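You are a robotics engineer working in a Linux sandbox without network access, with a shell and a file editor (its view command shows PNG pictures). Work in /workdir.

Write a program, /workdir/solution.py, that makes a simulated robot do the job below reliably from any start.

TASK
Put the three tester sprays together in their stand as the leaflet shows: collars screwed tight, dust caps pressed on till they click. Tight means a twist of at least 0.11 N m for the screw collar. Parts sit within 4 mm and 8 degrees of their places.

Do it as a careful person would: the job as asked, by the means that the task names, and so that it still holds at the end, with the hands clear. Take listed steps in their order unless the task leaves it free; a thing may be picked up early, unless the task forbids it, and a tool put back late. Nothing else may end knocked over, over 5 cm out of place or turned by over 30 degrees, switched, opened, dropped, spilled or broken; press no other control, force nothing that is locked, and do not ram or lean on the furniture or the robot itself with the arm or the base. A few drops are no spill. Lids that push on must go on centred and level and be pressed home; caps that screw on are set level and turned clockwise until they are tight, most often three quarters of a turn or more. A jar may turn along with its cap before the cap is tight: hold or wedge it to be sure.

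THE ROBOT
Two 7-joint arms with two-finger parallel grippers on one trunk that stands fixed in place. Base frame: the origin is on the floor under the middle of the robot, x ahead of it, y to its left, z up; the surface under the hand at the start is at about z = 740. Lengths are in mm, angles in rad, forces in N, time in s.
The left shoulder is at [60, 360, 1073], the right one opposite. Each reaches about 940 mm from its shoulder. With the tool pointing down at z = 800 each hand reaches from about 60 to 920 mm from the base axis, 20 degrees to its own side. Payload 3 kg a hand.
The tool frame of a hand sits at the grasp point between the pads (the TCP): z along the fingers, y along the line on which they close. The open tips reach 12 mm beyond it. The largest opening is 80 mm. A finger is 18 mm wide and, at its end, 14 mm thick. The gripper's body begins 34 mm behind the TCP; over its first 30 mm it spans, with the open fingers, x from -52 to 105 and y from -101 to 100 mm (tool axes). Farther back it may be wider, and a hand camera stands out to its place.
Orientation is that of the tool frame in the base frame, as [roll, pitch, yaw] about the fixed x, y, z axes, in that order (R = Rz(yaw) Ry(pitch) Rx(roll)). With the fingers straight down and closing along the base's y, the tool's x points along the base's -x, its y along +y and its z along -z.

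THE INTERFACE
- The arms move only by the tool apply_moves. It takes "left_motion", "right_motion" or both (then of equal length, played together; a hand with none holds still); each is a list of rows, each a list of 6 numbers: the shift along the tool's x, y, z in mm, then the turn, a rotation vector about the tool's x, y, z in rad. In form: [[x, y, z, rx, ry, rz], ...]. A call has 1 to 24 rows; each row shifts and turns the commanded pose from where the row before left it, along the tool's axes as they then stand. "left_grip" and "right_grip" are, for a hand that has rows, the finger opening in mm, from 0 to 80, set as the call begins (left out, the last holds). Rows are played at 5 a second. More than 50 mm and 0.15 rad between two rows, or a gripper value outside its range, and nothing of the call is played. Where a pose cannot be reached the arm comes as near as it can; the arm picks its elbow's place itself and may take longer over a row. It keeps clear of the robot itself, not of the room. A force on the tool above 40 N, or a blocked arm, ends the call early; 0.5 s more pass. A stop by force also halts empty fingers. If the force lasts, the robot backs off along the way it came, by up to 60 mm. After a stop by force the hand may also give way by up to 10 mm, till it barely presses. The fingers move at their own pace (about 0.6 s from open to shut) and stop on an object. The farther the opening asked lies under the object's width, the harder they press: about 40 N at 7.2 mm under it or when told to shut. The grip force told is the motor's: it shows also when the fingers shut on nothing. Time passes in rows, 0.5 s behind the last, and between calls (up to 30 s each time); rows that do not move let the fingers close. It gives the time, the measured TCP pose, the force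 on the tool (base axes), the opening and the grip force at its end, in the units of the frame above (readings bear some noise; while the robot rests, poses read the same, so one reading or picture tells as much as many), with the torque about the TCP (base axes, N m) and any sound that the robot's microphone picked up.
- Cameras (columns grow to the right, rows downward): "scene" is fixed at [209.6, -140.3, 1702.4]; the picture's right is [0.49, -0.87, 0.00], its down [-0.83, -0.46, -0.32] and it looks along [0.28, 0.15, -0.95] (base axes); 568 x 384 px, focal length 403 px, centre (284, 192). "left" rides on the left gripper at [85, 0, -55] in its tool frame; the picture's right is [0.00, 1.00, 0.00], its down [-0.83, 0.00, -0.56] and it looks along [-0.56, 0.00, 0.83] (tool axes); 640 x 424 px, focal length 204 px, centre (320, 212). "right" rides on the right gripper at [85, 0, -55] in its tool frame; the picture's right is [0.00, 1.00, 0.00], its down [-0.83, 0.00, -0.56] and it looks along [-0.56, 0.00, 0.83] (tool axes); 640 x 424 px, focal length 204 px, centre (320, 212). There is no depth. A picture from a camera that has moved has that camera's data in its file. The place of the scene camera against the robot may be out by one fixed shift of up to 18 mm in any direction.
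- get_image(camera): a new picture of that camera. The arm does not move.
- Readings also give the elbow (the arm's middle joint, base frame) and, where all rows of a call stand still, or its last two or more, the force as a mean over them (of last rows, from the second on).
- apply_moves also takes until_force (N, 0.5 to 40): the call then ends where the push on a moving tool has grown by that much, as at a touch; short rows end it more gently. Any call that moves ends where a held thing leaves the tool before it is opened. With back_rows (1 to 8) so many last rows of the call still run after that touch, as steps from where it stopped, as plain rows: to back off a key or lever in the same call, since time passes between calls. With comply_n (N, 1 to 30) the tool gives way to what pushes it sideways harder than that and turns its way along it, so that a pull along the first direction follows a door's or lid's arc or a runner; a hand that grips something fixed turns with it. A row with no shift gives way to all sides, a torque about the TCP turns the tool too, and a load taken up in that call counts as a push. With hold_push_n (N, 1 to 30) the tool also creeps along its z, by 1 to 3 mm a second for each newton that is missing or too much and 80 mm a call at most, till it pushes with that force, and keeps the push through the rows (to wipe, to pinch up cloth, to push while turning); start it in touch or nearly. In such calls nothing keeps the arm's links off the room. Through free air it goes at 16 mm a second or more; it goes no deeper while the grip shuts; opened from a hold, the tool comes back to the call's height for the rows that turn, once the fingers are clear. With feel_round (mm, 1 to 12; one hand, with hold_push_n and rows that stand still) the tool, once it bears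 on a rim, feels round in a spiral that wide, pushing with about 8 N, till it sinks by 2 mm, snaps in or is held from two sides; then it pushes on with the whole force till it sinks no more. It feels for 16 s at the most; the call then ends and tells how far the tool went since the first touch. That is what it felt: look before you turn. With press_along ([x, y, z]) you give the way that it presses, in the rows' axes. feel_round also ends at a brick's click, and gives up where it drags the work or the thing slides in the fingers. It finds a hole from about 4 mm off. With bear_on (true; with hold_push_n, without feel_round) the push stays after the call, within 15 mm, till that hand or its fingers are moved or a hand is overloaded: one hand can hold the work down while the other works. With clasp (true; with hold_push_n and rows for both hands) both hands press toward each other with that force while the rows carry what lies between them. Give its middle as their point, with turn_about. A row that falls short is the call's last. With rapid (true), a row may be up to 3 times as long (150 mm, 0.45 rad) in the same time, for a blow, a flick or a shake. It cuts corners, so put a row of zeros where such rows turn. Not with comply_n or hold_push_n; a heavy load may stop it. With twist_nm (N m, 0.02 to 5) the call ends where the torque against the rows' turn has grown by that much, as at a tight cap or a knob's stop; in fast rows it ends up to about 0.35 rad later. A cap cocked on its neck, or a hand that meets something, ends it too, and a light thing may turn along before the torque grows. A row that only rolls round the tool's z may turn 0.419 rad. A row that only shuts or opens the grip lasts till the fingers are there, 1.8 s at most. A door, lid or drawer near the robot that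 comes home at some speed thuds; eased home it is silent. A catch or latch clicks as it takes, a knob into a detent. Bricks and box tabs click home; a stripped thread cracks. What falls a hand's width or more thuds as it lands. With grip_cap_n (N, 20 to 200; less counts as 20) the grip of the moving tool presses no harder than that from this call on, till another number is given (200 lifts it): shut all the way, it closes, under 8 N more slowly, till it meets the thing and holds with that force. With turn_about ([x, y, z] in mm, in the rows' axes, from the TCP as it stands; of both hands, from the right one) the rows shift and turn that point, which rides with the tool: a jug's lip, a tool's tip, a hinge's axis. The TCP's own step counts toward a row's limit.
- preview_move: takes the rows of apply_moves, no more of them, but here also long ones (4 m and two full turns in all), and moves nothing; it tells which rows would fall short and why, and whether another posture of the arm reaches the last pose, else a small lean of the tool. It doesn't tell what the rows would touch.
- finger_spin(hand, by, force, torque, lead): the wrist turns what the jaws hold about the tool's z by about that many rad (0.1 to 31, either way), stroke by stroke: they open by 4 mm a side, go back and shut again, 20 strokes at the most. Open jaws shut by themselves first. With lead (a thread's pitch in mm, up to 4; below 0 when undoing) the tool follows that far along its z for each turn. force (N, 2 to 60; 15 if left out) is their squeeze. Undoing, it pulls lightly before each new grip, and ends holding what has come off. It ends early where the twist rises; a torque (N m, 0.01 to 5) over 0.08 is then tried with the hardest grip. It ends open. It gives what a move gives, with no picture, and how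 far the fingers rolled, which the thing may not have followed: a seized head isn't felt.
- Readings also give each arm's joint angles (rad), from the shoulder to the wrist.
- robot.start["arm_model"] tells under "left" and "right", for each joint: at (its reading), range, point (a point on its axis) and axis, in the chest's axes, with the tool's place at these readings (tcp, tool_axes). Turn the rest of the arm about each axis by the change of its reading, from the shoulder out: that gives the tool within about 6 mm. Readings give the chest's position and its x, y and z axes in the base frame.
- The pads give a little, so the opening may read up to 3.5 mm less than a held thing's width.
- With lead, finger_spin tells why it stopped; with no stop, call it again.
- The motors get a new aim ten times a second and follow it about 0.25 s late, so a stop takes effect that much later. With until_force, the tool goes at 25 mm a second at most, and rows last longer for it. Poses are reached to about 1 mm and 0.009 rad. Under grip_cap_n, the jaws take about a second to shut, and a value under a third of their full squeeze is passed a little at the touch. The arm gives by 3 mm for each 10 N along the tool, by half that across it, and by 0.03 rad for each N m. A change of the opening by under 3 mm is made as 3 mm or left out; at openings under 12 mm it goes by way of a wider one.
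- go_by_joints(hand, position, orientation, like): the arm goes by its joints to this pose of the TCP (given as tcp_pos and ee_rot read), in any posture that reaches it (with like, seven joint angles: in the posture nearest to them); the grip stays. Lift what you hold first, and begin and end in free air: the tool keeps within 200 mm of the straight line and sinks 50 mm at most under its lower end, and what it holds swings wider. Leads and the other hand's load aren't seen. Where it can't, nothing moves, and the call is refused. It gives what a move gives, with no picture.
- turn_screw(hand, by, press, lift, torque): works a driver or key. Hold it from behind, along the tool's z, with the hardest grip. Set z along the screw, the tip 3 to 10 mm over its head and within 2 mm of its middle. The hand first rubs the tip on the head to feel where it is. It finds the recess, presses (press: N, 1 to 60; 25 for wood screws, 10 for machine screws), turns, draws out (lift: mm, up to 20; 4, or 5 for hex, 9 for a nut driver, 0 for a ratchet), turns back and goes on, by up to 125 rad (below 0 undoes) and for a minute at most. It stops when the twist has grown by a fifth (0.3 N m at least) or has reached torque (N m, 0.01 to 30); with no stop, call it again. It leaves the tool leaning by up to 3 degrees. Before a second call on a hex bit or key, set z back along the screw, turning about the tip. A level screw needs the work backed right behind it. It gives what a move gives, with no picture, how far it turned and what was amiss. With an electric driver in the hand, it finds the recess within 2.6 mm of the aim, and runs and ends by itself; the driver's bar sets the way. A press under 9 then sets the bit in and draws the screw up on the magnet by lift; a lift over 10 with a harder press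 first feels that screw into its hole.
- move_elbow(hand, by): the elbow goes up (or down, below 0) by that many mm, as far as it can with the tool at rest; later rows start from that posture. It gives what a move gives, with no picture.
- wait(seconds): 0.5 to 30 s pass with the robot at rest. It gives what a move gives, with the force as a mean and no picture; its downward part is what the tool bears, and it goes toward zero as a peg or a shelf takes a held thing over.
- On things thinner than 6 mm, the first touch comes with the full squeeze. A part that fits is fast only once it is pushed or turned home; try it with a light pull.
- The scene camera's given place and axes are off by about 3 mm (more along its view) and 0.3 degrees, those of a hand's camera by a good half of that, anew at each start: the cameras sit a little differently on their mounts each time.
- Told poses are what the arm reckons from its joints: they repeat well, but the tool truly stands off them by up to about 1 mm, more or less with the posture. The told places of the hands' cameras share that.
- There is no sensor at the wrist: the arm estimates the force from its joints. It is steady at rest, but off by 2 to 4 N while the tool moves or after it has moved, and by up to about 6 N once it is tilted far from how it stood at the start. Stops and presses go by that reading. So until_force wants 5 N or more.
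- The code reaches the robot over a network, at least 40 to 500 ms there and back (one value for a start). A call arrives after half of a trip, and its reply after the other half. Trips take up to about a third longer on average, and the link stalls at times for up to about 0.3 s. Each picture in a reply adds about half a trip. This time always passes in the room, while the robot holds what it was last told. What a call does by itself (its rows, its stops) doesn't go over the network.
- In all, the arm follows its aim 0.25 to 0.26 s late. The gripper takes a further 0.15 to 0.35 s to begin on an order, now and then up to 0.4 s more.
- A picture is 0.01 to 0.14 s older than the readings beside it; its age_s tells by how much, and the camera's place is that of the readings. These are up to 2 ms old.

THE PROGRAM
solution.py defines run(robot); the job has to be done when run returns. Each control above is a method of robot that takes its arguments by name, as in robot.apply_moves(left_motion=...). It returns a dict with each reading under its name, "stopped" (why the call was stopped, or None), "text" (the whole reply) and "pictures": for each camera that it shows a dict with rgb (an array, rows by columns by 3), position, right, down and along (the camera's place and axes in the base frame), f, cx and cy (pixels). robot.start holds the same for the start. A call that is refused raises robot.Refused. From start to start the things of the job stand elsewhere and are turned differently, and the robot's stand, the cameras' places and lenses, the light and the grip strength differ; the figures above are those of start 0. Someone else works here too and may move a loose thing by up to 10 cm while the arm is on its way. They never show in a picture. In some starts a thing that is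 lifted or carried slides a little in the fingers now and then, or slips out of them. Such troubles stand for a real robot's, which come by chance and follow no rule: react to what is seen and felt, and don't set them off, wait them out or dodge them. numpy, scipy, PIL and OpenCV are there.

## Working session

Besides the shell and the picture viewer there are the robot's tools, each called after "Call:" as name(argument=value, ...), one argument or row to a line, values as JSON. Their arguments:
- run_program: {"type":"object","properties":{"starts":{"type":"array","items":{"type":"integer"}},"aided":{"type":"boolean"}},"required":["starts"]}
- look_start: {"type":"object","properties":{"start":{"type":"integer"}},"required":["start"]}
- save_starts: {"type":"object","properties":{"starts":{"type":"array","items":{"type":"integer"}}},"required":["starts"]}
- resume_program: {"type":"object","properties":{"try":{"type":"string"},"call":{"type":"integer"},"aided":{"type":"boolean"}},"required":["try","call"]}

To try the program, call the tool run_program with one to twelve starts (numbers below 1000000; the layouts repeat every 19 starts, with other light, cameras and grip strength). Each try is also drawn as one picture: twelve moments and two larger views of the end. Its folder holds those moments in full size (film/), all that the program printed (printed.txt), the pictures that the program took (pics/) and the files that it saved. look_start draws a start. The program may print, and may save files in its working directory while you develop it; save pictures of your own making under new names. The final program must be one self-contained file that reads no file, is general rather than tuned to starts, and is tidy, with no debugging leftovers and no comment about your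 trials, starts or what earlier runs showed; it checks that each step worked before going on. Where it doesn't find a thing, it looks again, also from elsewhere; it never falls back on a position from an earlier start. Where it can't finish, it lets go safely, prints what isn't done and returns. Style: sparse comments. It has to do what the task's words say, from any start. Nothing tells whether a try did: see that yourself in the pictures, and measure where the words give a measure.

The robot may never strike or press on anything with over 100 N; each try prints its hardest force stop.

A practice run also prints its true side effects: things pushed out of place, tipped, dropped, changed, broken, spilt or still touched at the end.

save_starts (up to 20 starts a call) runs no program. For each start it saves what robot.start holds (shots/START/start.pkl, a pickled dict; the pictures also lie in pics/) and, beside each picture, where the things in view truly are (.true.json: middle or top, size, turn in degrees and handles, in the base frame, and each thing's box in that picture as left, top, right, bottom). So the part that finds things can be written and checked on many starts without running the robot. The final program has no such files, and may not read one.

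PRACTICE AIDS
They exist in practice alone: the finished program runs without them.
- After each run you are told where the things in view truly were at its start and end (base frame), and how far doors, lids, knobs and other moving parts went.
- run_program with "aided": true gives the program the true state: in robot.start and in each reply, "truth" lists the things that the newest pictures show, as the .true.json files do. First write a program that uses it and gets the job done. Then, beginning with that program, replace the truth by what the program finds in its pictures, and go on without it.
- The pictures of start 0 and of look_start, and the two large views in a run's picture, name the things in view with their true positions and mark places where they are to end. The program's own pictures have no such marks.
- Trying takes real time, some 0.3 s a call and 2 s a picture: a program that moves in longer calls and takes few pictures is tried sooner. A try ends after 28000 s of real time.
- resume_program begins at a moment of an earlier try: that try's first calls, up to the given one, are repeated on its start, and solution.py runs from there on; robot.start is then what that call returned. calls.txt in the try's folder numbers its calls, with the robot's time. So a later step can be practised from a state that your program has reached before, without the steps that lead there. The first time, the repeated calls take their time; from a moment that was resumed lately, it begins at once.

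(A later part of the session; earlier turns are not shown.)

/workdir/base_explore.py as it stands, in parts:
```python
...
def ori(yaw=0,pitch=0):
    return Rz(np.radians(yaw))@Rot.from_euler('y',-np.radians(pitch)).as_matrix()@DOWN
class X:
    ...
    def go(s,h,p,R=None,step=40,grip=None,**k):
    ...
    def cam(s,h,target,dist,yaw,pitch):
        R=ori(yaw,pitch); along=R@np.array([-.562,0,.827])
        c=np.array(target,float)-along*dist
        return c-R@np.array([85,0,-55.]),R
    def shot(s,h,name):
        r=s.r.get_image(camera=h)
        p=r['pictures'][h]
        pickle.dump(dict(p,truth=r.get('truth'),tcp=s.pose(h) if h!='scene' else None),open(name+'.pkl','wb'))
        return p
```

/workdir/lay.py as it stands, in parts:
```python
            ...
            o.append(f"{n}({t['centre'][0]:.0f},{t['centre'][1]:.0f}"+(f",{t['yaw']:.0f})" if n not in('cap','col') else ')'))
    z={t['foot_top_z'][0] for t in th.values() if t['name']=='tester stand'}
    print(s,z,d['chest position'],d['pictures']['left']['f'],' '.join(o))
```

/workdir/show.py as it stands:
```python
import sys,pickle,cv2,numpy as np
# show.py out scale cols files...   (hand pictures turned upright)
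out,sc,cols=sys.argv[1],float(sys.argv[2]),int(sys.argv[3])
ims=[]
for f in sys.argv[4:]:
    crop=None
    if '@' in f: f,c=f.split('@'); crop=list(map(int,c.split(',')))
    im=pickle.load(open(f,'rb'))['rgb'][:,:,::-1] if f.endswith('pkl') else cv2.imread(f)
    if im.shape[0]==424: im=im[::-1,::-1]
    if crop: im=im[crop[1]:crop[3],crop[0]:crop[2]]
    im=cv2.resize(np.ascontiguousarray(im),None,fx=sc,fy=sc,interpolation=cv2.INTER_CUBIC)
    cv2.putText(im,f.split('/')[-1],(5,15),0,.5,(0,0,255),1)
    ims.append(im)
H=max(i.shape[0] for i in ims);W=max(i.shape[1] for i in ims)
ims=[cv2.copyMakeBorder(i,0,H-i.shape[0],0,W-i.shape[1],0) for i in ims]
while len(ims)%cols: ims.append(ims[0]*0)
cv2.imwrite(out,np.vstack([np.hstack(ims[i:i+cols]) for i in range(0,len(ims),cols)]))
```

View /workdir/v/a.png

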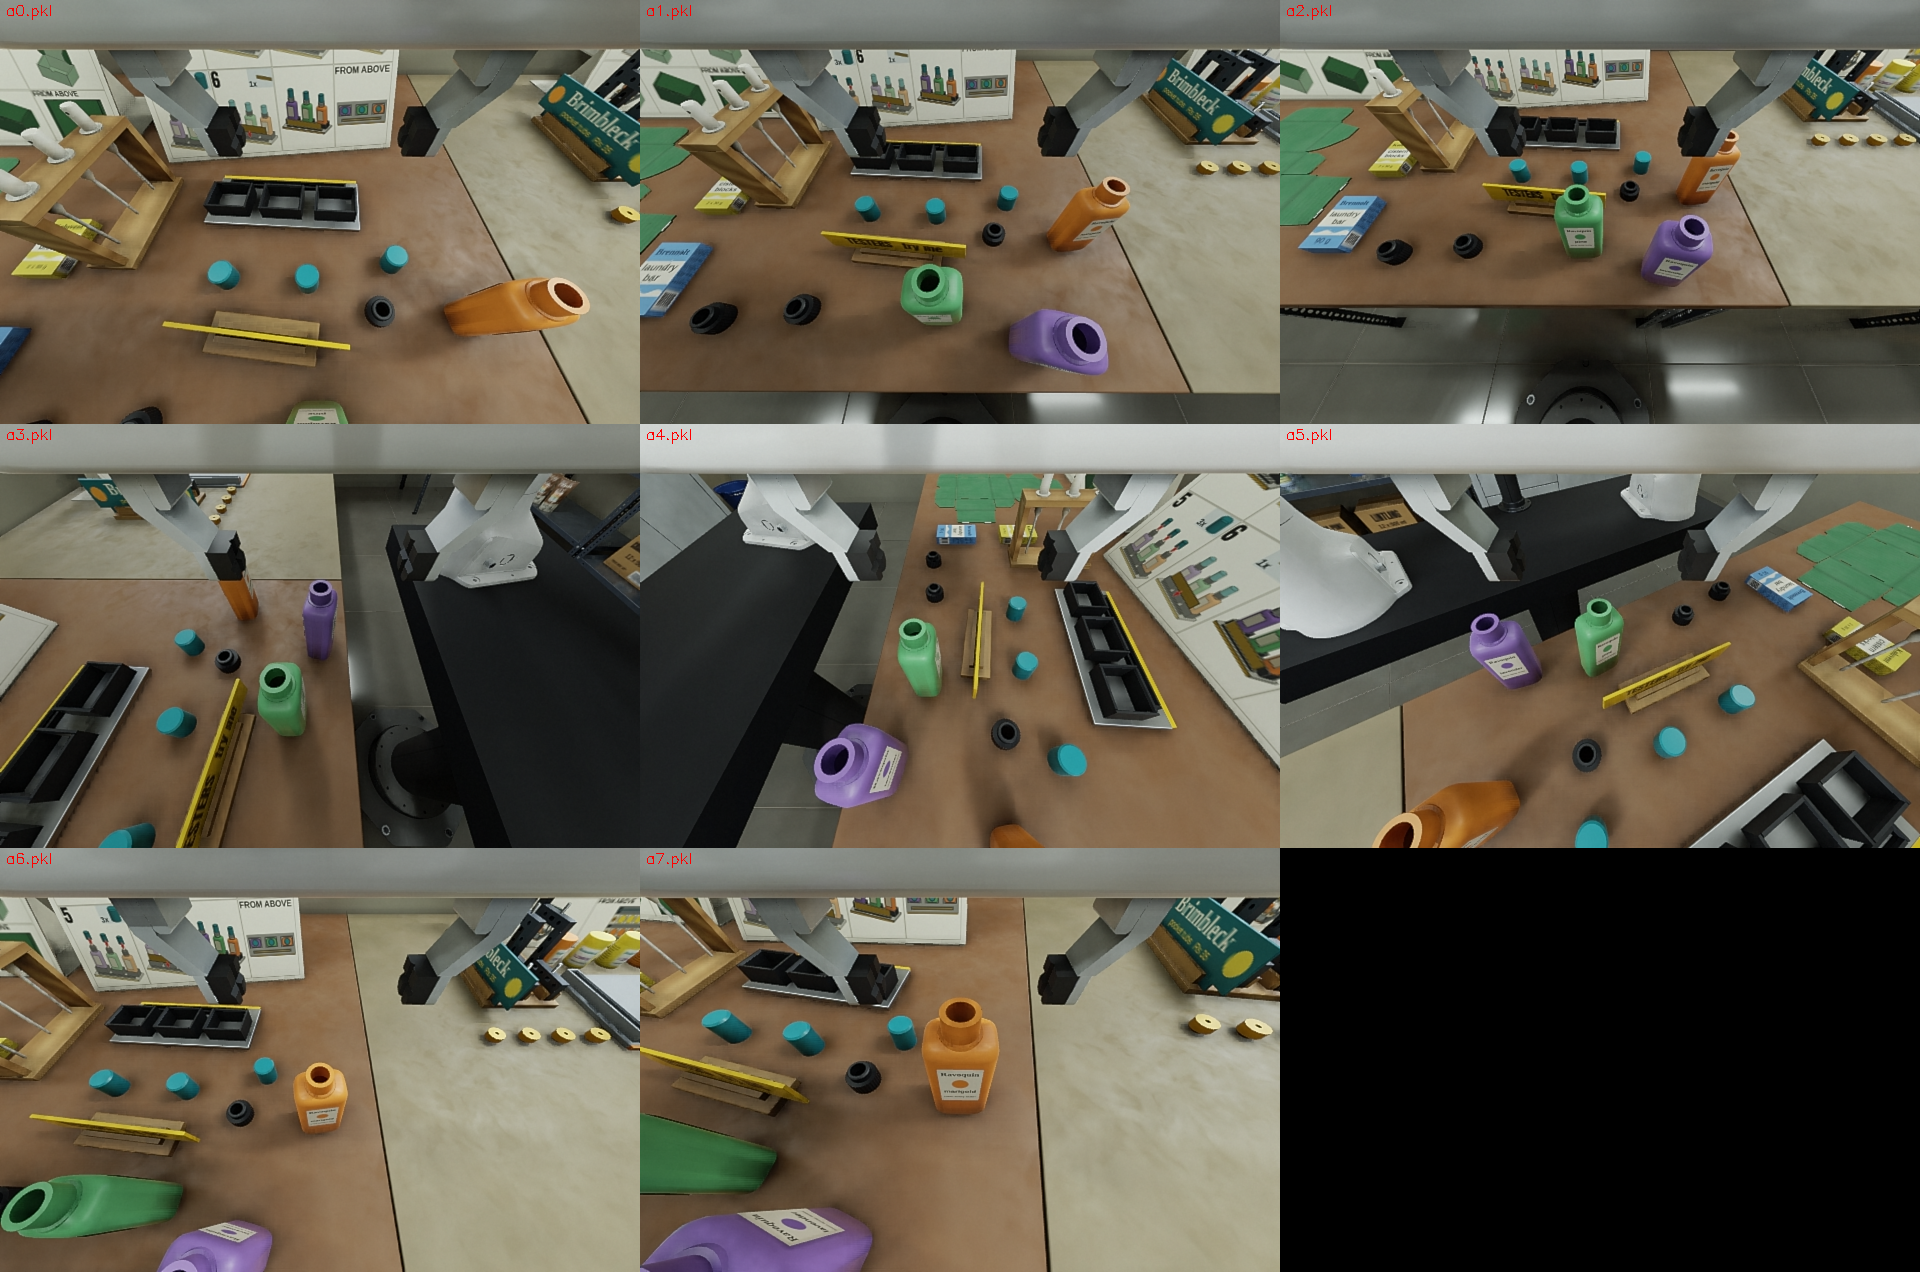

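View /workdir/v/b.png

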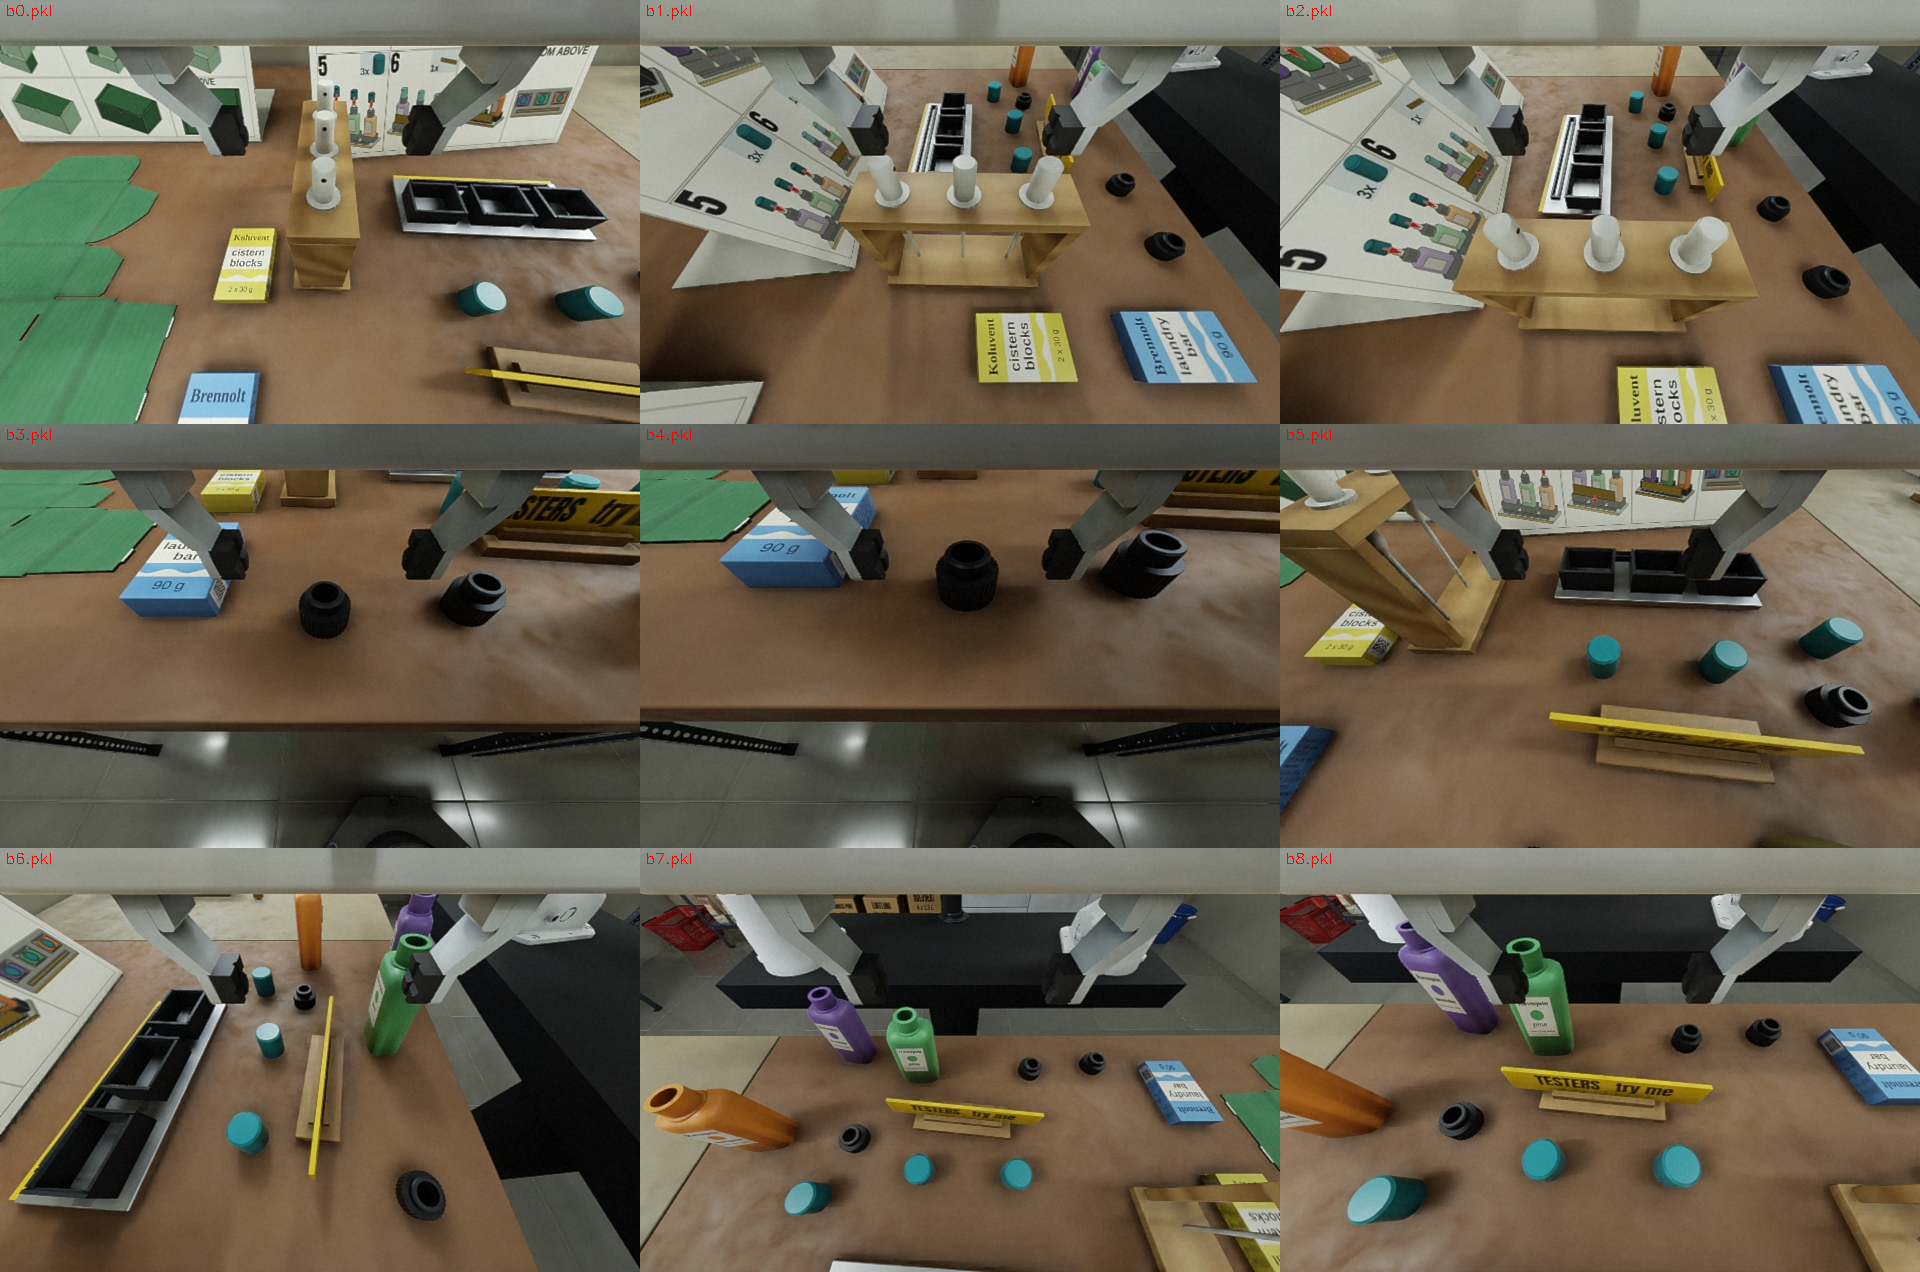

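```bash
cd /workdir; grep -h -o '{"name": "[a-z ]*leaflet[^}]*}' shots/*/pics/*.true.json | sort -u | head -30; grep -h -o '"name": "[^"]*"' shots/*/pics/*.true.json | sort | uniq -c
cat base_explore.py > solution.py; cat >> solution.py <<'E'
def run(robot):
    x=X(robot)
    x.go('right',[520,-200,1000],ori(0,0))
    def look(name,t,d,yaw,pitch):
        p,R=x.cam('left',t,d,yaw,pitch)
        x.go('left',p,R); x.shot('left',name)
    look('h0',[520,-200,1060],330,-90,50)
    x.go('right',[520,-200,1000],ori(90,0)); x.shot('left','h1')
    x.go('right',[520,-200,1000],ori(0,0));x.go('right',[520,-200,1000],ori(-90,0)); x.shot('left','h2')
    x.go('right',[520,-200,1000],ori(0,0)); 
    x.go('right',[520,-100,1000],ori(0,0)); x.shot('left','h3')
    x.go('right',[520,-100,1100],ori(0,0)); x.shot('left','h4')
    x.go('right',[450,-450,1100],ori(0,0));
    x.go('left',[631,16,1000],ori(-90,0))
    for i,(p,yaw) in enumerate([([631,16,830],-93),([631,-56,830],-93),([631,-100,830],-93),([631,16,830],-183),([600,16,830],-183),([570,16,830],-183),([700,16,830],-3),([660,16,830],-3)]):
        if yaw!=-93 and i in(3,6): x.go('left',[631,16,1000]); x.go('left',[631,16,1000],ori(-93,0)); x.go('left',[631,16,1000],ori(yaw,0))
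        x.go('left',p,ori(yaw,0)); x.shot('left','s%d'%i)
    x.go('left',[631,16,1000])
E
```

```text
     27 "name": "cistern blocks carton"
    171 "name": "dust cap"
      3 "name": "green mailer right inner wall"
     57 "name": "green spray bottle"
     36 "name": "laundry bar carton"
    171 "name": "mist pump"
     57 "name": "orange spray bottle"
     45 "name": "pump holder"
     57 "name": "purple spray bottle"
    171 "name": "screw collar"
      3 "name": "sign holder"
     57 "name": "tester sign"
     57 "name": "tester stand"
```

Call:
run_program(
  starts=[0],
  aided=true,
)

```text
start 0: the program ran to its end; ended at 58 s after 38 calls; force stops 0; side effects: none; picture: runs/005_start0/film.png
truly, at the start (base frame, mm): tester stand middle [631.0, 16.0, 758.0], turned 87.0 degrees; purple spray bottle middle [341.0, -138.0, 799.0], turned 78.0 degrees; mist pump middle [553.0, 233.0, 823.0], turned -91.0 degrees; green spray bottle middle [376.0, -37.0, 799.0], turned -89.0 degrees; mist pump middle [601.0, 232.0, 823.0], turned -91.0 degrees; orange spray bottle middle [466.0, -211.0, 799.0], turned 98.0 degrees; mist pump middle [649.0, 231.0, 823.0], turned -91.0 degrees; tester sign middle [446.0, 23.0, 767.0], turned -96.0 degrees; screw collar middle [373.0, 122.0, 752.0], turned -48.0 degrees; dust cap middle [506.0, -23.0, 756.0], turned 160.0 degrees; screw collar middle [364.0, 218.0, 752.0], turned 85.0 degrees; dust cap middle [531.0, -133.0, 756.0], turned 21.0 degrees; screw collar middle [471.0, -107.0, 752.0], turned -121.0 degrees; dust cap middle [510.0, 79.0, 756.0], turned 140.0 degrees; pump holder middle [601.0, 232.0, 801.0], turned -91.0 degrees; cistern blocks carton middle [549.0, 315.0, 749.0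], turned -90.0 degrees
truly, at the end (base frame, mm): tester stand middle [631.0, 16.0, 758.0], turned 87.0 degrees; purple spray bottle middle [341.0, -138.0, 799.0], turned 78.0 degrees; green spray bottle middle [376.0, -37.0, 799.0], turned -89.0 degrees; mist pump middle [601.0, 232.0, 823.0], turned -91.0 degrees; orange spray bottle middle [466.0, -211.0, 799.0], turned 98.0 degrees; mist pump middle [649.0, 231.0, 823.0], turned -91.0 degrees; tester sign middle [446.0, 23.0, 767.0], turned -96.0 degrees; screw collar middle [373.0, 122.0, 752.0], turned -48.0 degrees; dust cap middle [506.0, -23.0, 756.0], turned 160.0 degrees; screw collar middle [364.0, 218.0, 752.0], turned 85.0 degrees; dust cap middle [531.0, -133.0, 756.0], turned 21.0 degrees; screw collar middle [471.0, -107.0, 752.0], turned -121.0 degrees; dust cap middle [510.0, 79.0, 756.0], turned 140.0 degrees; tester spray leaflet middle [840.0, 43.0, 873.0], turned -84.0 degrees; pump holder middle [601.0, 232.0, 801.0], turned -91.0 degrees; sign holder middle [446.0, 23.0, 749.0], turned -6.0 degrees
[3.14, 0.0, 3.136] F [0.5, 1.6, 1.9] open 80.0 None [] 2.44
right go [ 520. -200. 1000.] -> [520.1, -200.0, 1000.2] [-3.141, 0.005, 1.567] F [1.0, 1.5, 1.4] open 80.0 None [] 2.25
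right go [ 520. -200. 1000.] -> [519.9, -200.2, 1000.0] [3.14, -0.002, 3.142] F [1.8, 2.0, 0.0] open 80.0 None [] 2.46
right go [ 520. -100. 1000.] -> [520.0, -100.1, 1000.0] [-3.14, -0.002, 3.14] F [0.8, 1.0, 1.3] open 80.0 None [] 1.16
right go [ 520. -100. 1100.] -> [520.2, -100.5, 1100.8] [3.14, 0.0, 3.14] F [0.9, 1.5, 2.0] open 80.0 None [] 1.27
right go [ 450. -450. 1100.] -> [450.8, -449.3, 1100.0] [3.14, -0.002, -3.142] F [2.0, 0.5, 0.5] open 80.0 None [] 2.5
left go [ 631.   16. 1000.] -> [631.2, 16.1, 1000.3] [3.138, 0.0, 1.569] F [-0.1, -1.2, -0.9] open 80.0 None [] 2.25
left go [631.  16. 830.] -> [631.1, 16.3, 830.2] [-3.14, 0.002, 1.518] F [0.1, -0.2, -0.8] open 80.0 None [] 1.52
left go [631. -56. 830.] -> [631.1, -55.9, 829.8] [-3.14, 0.0, 1.518] F [1.8, 0.4, -1.2] open 80.0 None [] 1.04
left go [ 631. -100.  830.] -> [631.1, -100.5, 829.6] [-3.14, 0.0, 1.518] F [1.4, -1.0, -0.8] open 80.0 None [] 1.02
left go [ 631.   16. 1000.] -> [631.3, 15.7, 999.9] [3.141, 0.004, 1.516] F [1.1, 0.1, -1.3] open 80.0 None [] 1.49
left go [ 631.   16. 1000.] -> [631.4, 15.5, 1000.0] [3.141, 0.002, 1.518] F [1.1, 1.2, 0.3] open 80.0 None [] 0.76
left go [ 631.   16. 1000.] -> [630.8, 15.8, 1000.0] [-3.141, 0.003, -0.054] F [1.4, -0.3, -0.7] open 80.0 None [] 2.03
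left go [631.  16. 830.] -> [631.0, 15.7, 829.7] [-3.14, 0.004, -0.051] F [0.7, -0.5, -2.0] open 80.0 None [] 1.85
left go [600.  16. 830.] -> [599.8, 15.2, 829.6] [3.14, -0.002, -0.051] F [0.1, -0.8, -0.8] open 80.0 None [] 1.14
left go [570.  16. 830.] -> [570.2, 16.5, 829.7] [3.14, -0.002, -0.051] F [1.5, 0.5, -1.0] open 80.0 None [] 0.85
left go [ 631.   16. 1000.] -> [631.0, 15.9, 999.7] [3.14, 0.002, -0.051] F [0.6, -1.5, -2.3] open 80.0 None [] 1.16
left go [ 631.   16. 1000.] -> [631.5, 15.9, 999.8] [3.142, 0.002, 1.519] F [0.7, -0.5, -0.6] open 80.0 None [] 2.3
left go [ 631.   16. 1000.] -> [630.6, 15.5, 999.2] [3.138, -0.004, 3.093] F [0.6, 0.4, -0.3] open 80.0 None [] 1.87
left go [700.  16. 830.] -> [700.1, 15.7, 829.7] [-3.14, -0.003, 3.087] F [1.6, 0.6, 1.0] open 80.0 None [] 2.01
left go [660.  16. 830.] -> [660.1, 15.5, 828.9] [-3.14, 0.0, 3.088] F [0.5, 0.5, -0.5] open 80.0 None [] 0.89
left go [ 631.   16. 1000.] -> [631.3, 16.0, 999.0] [-3.14, -0.002, 3.088] F [1.4, -0.4, -1.2] open 80.0 None [] 1.52
```

```bash
cd /workdir; R=runs/005_start0; python3 show.py v/a.png 1 3 $R/h[0-4].pkl; python3 show.py v/b.png 1.4 2 $R/s[0157].pkl
```

```text
(no output)
```

View /workdir/v/a.png

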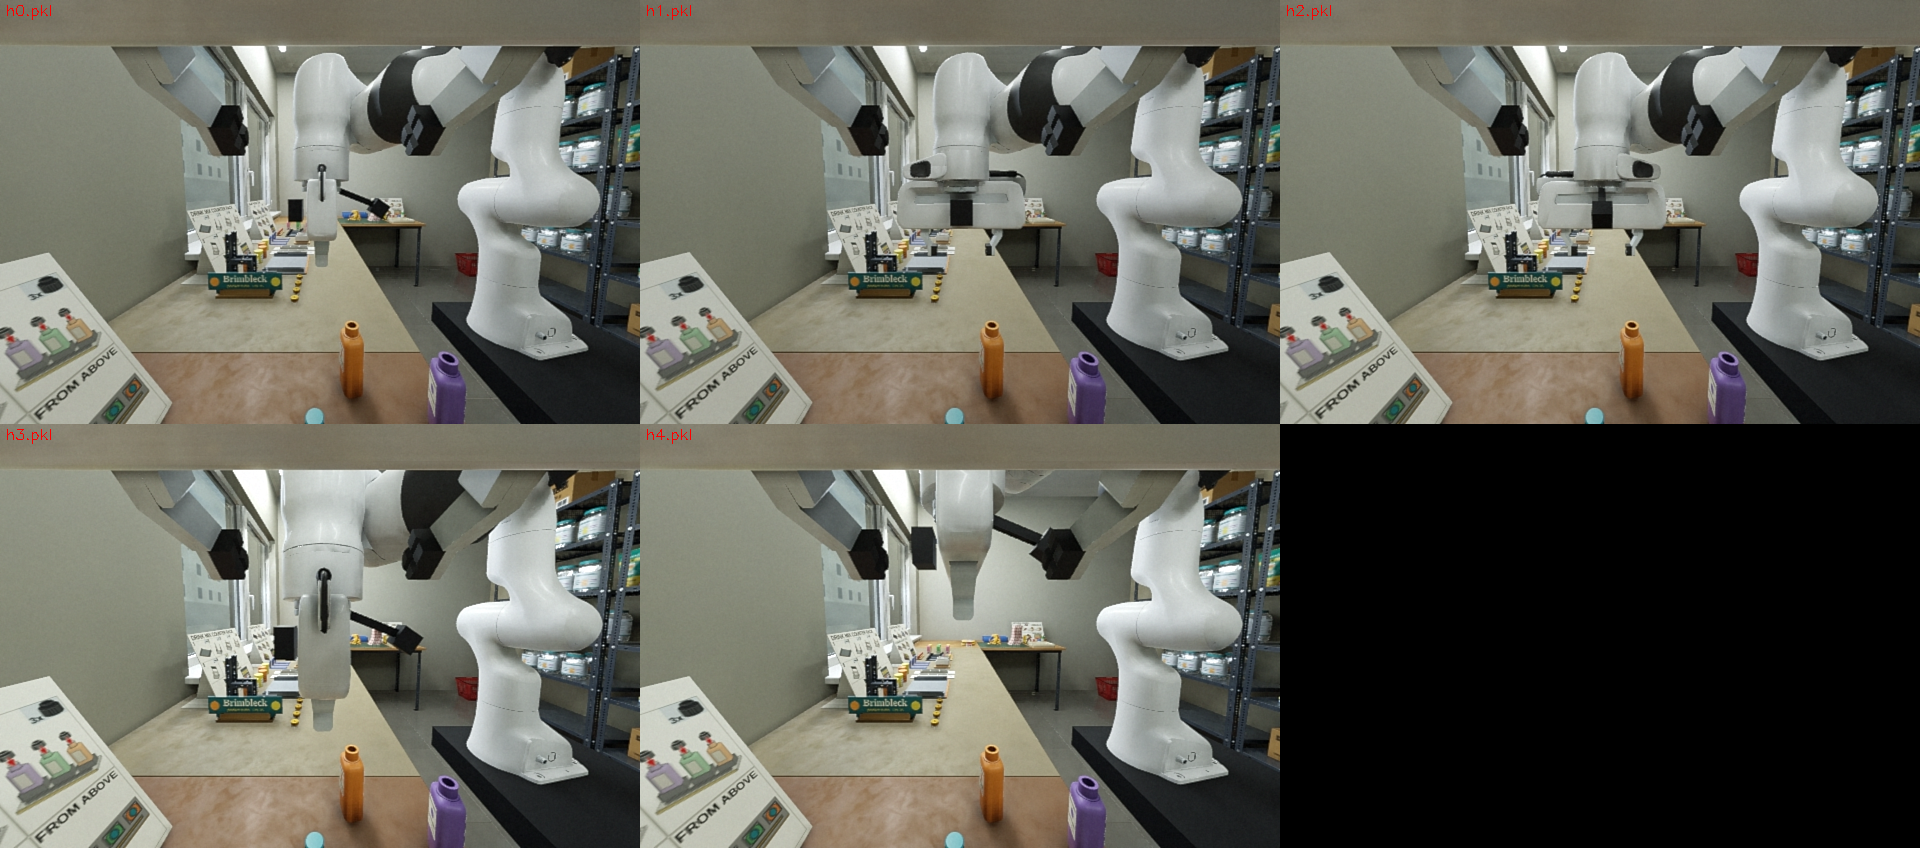

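View /workdir/v/b.png

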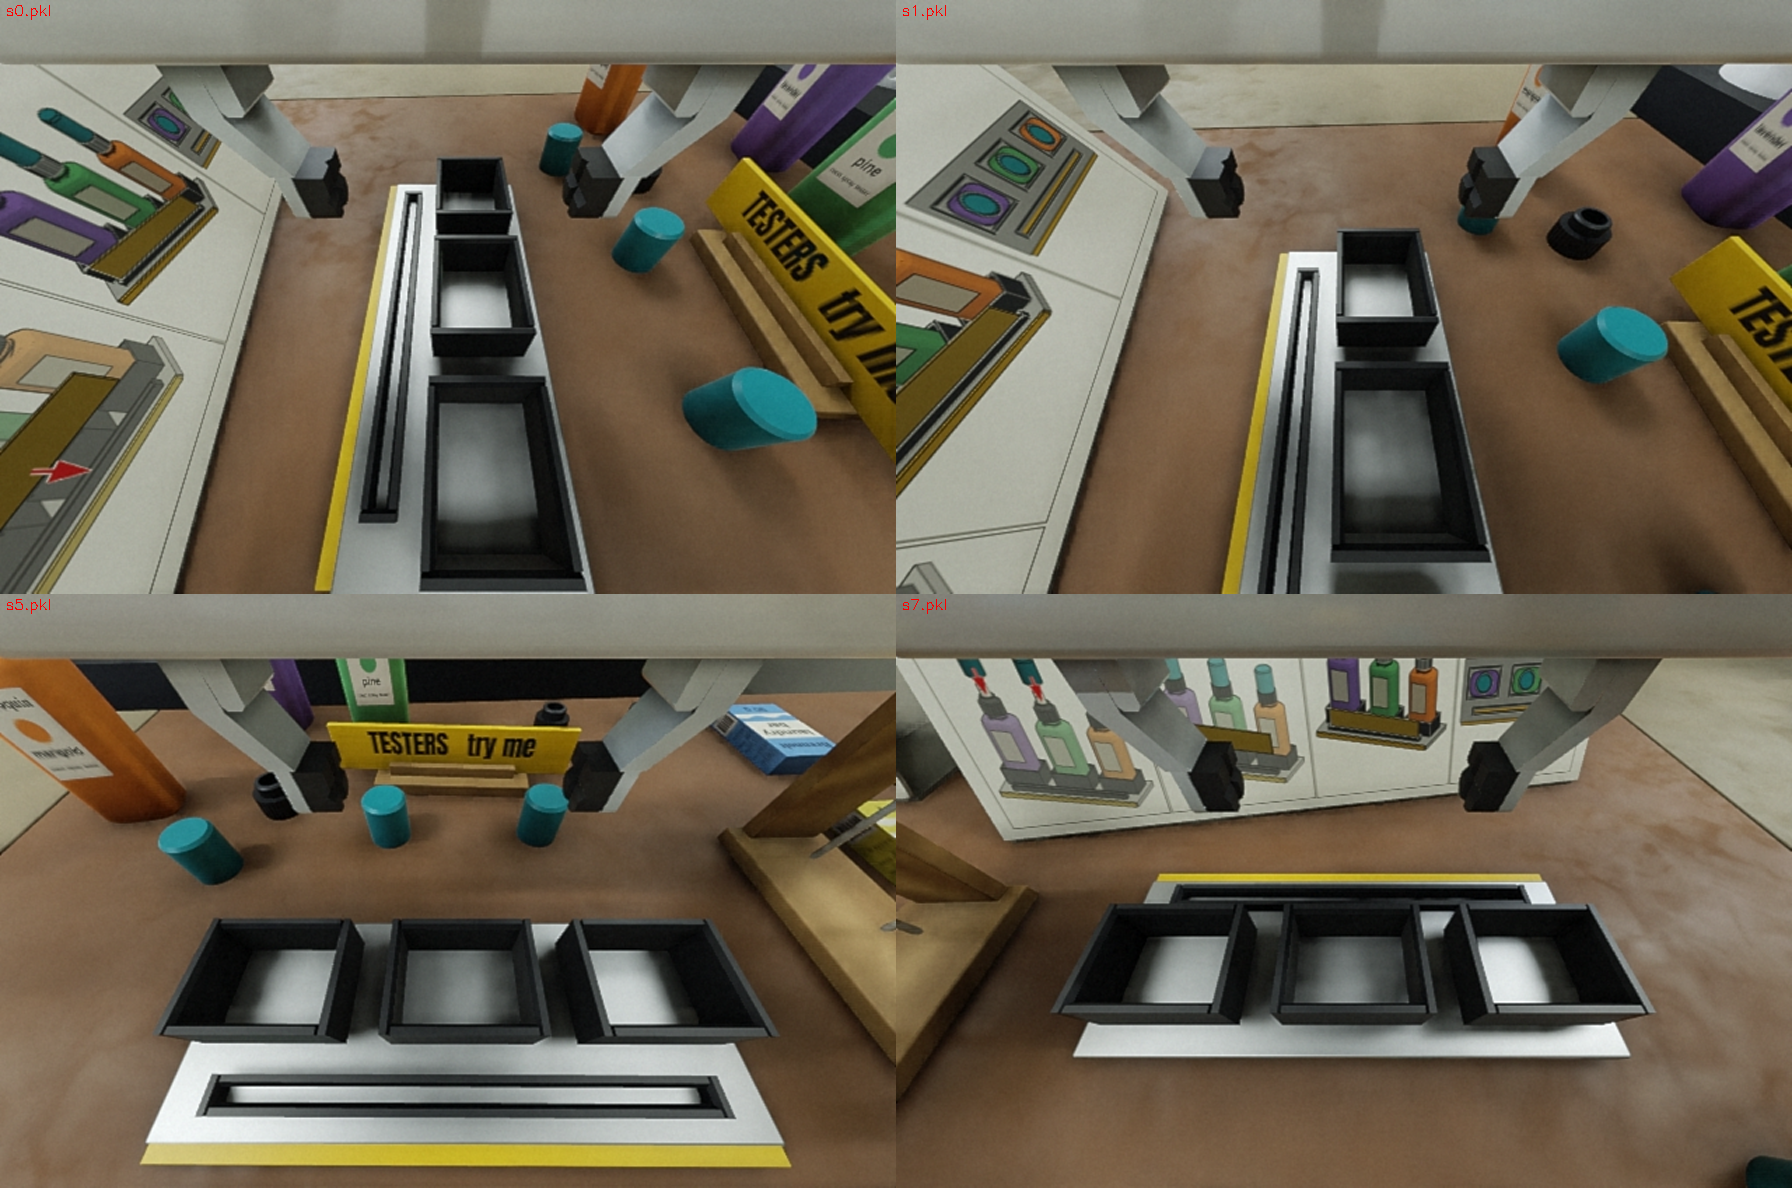

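```bash
cd /workdir; cat > ortho.py <<'E'
import pickle,numpy as np,cv2
def load(f): return pickle.load(open(f,'rb'))
def proj(p,P):
    d=np.asarray(P,float)-p['position']
    z=d@p['along']
    return np.stack([p['cx']+p['f']*(d@p['right'])/z,p['cy']+p['f']*(d@p['down'])/z],-1)
def plane(p,o,u,v,ur,vr,sc=4,gamma=.6,grid=10,off=-.5):
    o,u,v=[np.array(a,float) for a in(o,u,v)]
    U=np.arange(ur[0],ur[1],1/sc);V=np.arange(vr[1],vr[0],-1/sc)
    P=o+U[None,:,None]*u+V[:,None,None]*v
    q=proj(p,P).astype(np.float32)+off
    im=cv2.remap(p['rgb'][:,:,::-1].copy(),q[...,0],q[...,1],cv2.INTER_CUBIC)
    im=(255*(im/255.)**gamma).astype(np.uint8)
    ov=im.copy()
    for a in np.arange(np.ceil(ur[0]/grid)*grid,ur[1],grid):
        x=int(round((a-ur[0])*sc)); cv2.line(ov,(x,0),(x,len(V)),(0,0,255),1); cv2.putText(im,'%d'%a,(x+1,10),0,.33,(255,0,0));cv2.putText(ov,'%d'%a,(x+1,10),0,.33,(255,0,0))
    for a in np.arange(np.ceil(vr[0]/grid)*grid,vr[1],grid):
        y=int(round((vr[1]-a)*sc)); cv2.line(ov,(0,y),(len(U),y),(0,0,255),1); cv2.putText(im,'%d'%a,(0,y-1),0,.33,(255,0,0));cv2.putText(ov,'%d'%a,(0,y-1),0,.33,(255,0,0))
    return cv2.addWeighted(im,.7,ov,.3,0)
E
python3 - <<'E'
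from ortho import *
R='runs/005_start0/'
a=np.radians(87);u=[np.cos(a),np.sin(a),0];v=[-np.sin(a),np.cos(a),0]
rows=[]
for z in (746,776):
  rows.append(np.hstack([plane(load(R+n+'.pkl'),[631,16,z],u,v,(-120,40),(-55,55),5) for n in('s5','s1')]))
cv2.imwrite('v/a.png',np.vstack(rows))
ims=[plane(load(R+'h3.pkl'),[520,-100,1000],[-1,0,0],[0,0,1],(-90,130),(-20,260),2.5,1,20),plane(load(R+'h1.pkl'),[520,-200,1000],[-1,0,0],[0,0,1],(-130,130),(-20,260),2.5,1,20),plane(load(R+'h0.pkl'),[520,-200,1000],[-1,0,0],[0,0,1],(-90,160),(-20,260),2.5,1,20)]
cv2.imwrite('v/b.png',np.hstack(ims))
E
```

```text
(no output)
```

View /workdir/v/a.png

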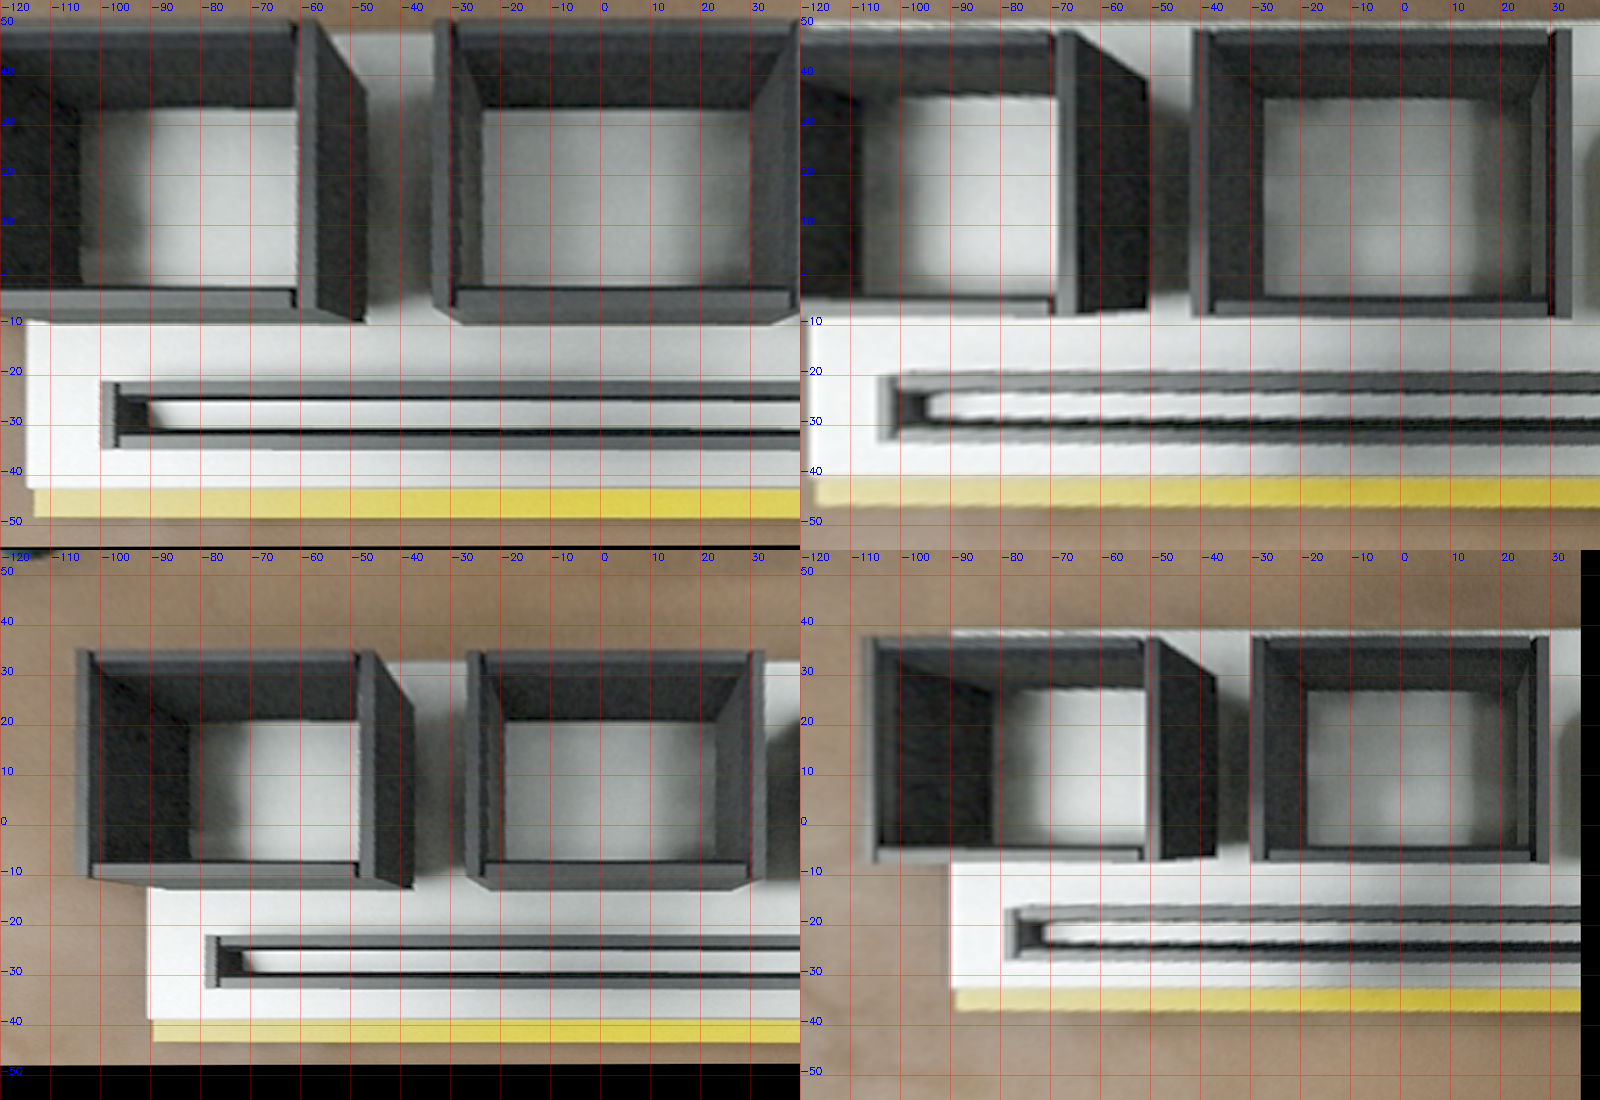

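View /workdir/v/b.png

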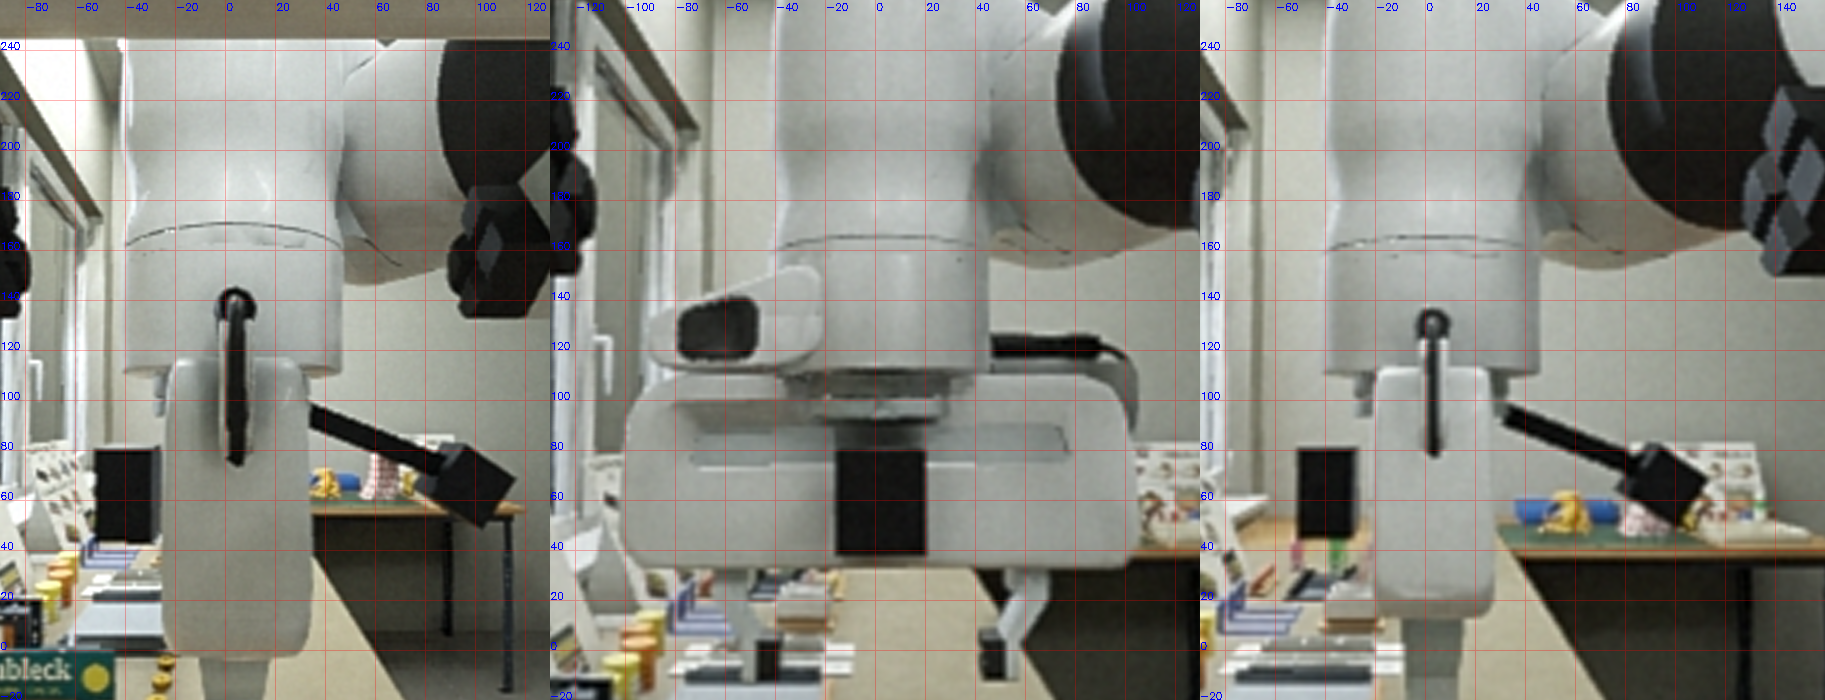

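```bash
cd /workdir; cat base_explore.py > solution.py; cat >> solution.py <<'E'
def run(robot):
    x=X(robot)
    def rep(r,h='right',tag=''):
        x.last=r
        print(tag,[l for l in r['text'].split('\n') if not l.startswith(('left_','chest','right_joint','right_elbow','truth'))])
    def grip(g,h='right',**k):
        r=robot.apply_moves(**{h+'_motion':[[0]*6],h+'_grip':g},**k); rep(r,h,'grip')
    def truth(n):
        r=robot.get_image(camera='scene')
        print([ (t['name'],t['centre'],t.get('yaw'),t.get('tilt'),t.get('foot_top_z')) for t in r['truth'] if n in t['name'] or 'stand' in t['name']])
    def show(n,z):
        p,R=x.cmd['right']
        x.go('right',[p[0],p[1],1050]); x.go('right',[520,-100,1050],ori(0,0)); x.go('right',[520,-100,z],ori(0,0)); x.shot('left',n+'_side'); x.shot('right',n+'_own')
        x.go('right',[520,-100,z+90],ori(0,0)); x.shot('left',n+'_low')
        x.go('right',[520,-100,1050],ori(0,0))
    x.go('right',[520,-200,1050],ori(0,0))
    p,R=x.cam('left',[520,-100,1000],190,-90,50); x.go('left',p,R); PL=(p,R)
    def away(): x.go('left',[450,350,1100],ori(-60,20))
    def back(): x.go('left',*PL)
    a=np.radians(87);u=np.array([np.cos(a),np.sin(a)]);v=np.array([-u[1],u[0]])
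    pk=np.array([631,16])+14*v-76*u
    x.go('right',[341,-138,950],ori(-12,0),grip=70); x.go('right',[341,-138,830]); grip(0)
    show('bottle',1050); away()
    x.go('right',[*pk,950],ori(-3,0)); x.go('right',[*pk,880]); x.shot('right','b_hover')
    rep(x.go('right',[*pk,830],step=5,until_force=8)); grip(62); x.go('right',[*pk,900]); x.shot('right','b_in'); truth('purple')
    x.go('right',[*pk,1050]); x.go('left',[450,500,1100],ori(-60,20))
    x.go('right',[553,233,1050],ori(0,0),grip=40); x.go('right',[553,233,882]); grip(0)
    x.go('right',[553,233,1050]); x.go('right',[520,-100,1050]); back()
    show('pump',1050); away()
    x.go('right',[*pk,1050],ori(-3,0)); x.go('right',[*pk,1010]); x.shot('right','p_hover')
    x.go('right',[*pk,920],step=10,until_force=8);rep(x.go('right',[*pk,878],step=5,until_force=8)); grip(40); x.go('right',[*pk,930]); x.shot('right','p_in'); truth('pump')
    x.go('right',[*pk,1000]);x.go('right',[471,-107,1000],ori(0,0),grip=50); x.go('right',[471,-107,754]); grip(0)
    back(); show('collar',1000); away()
    x.go('right',[*pk,1000],ori(-3,0)); x.go('right',[*pk,925]); x.shot('right','c_hover')
    rep(x.go('right',[*pk,860],step=4,until_force=8)); x.shot('right','c_on'); truth('collar')
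E
```

```text
(no output)
```

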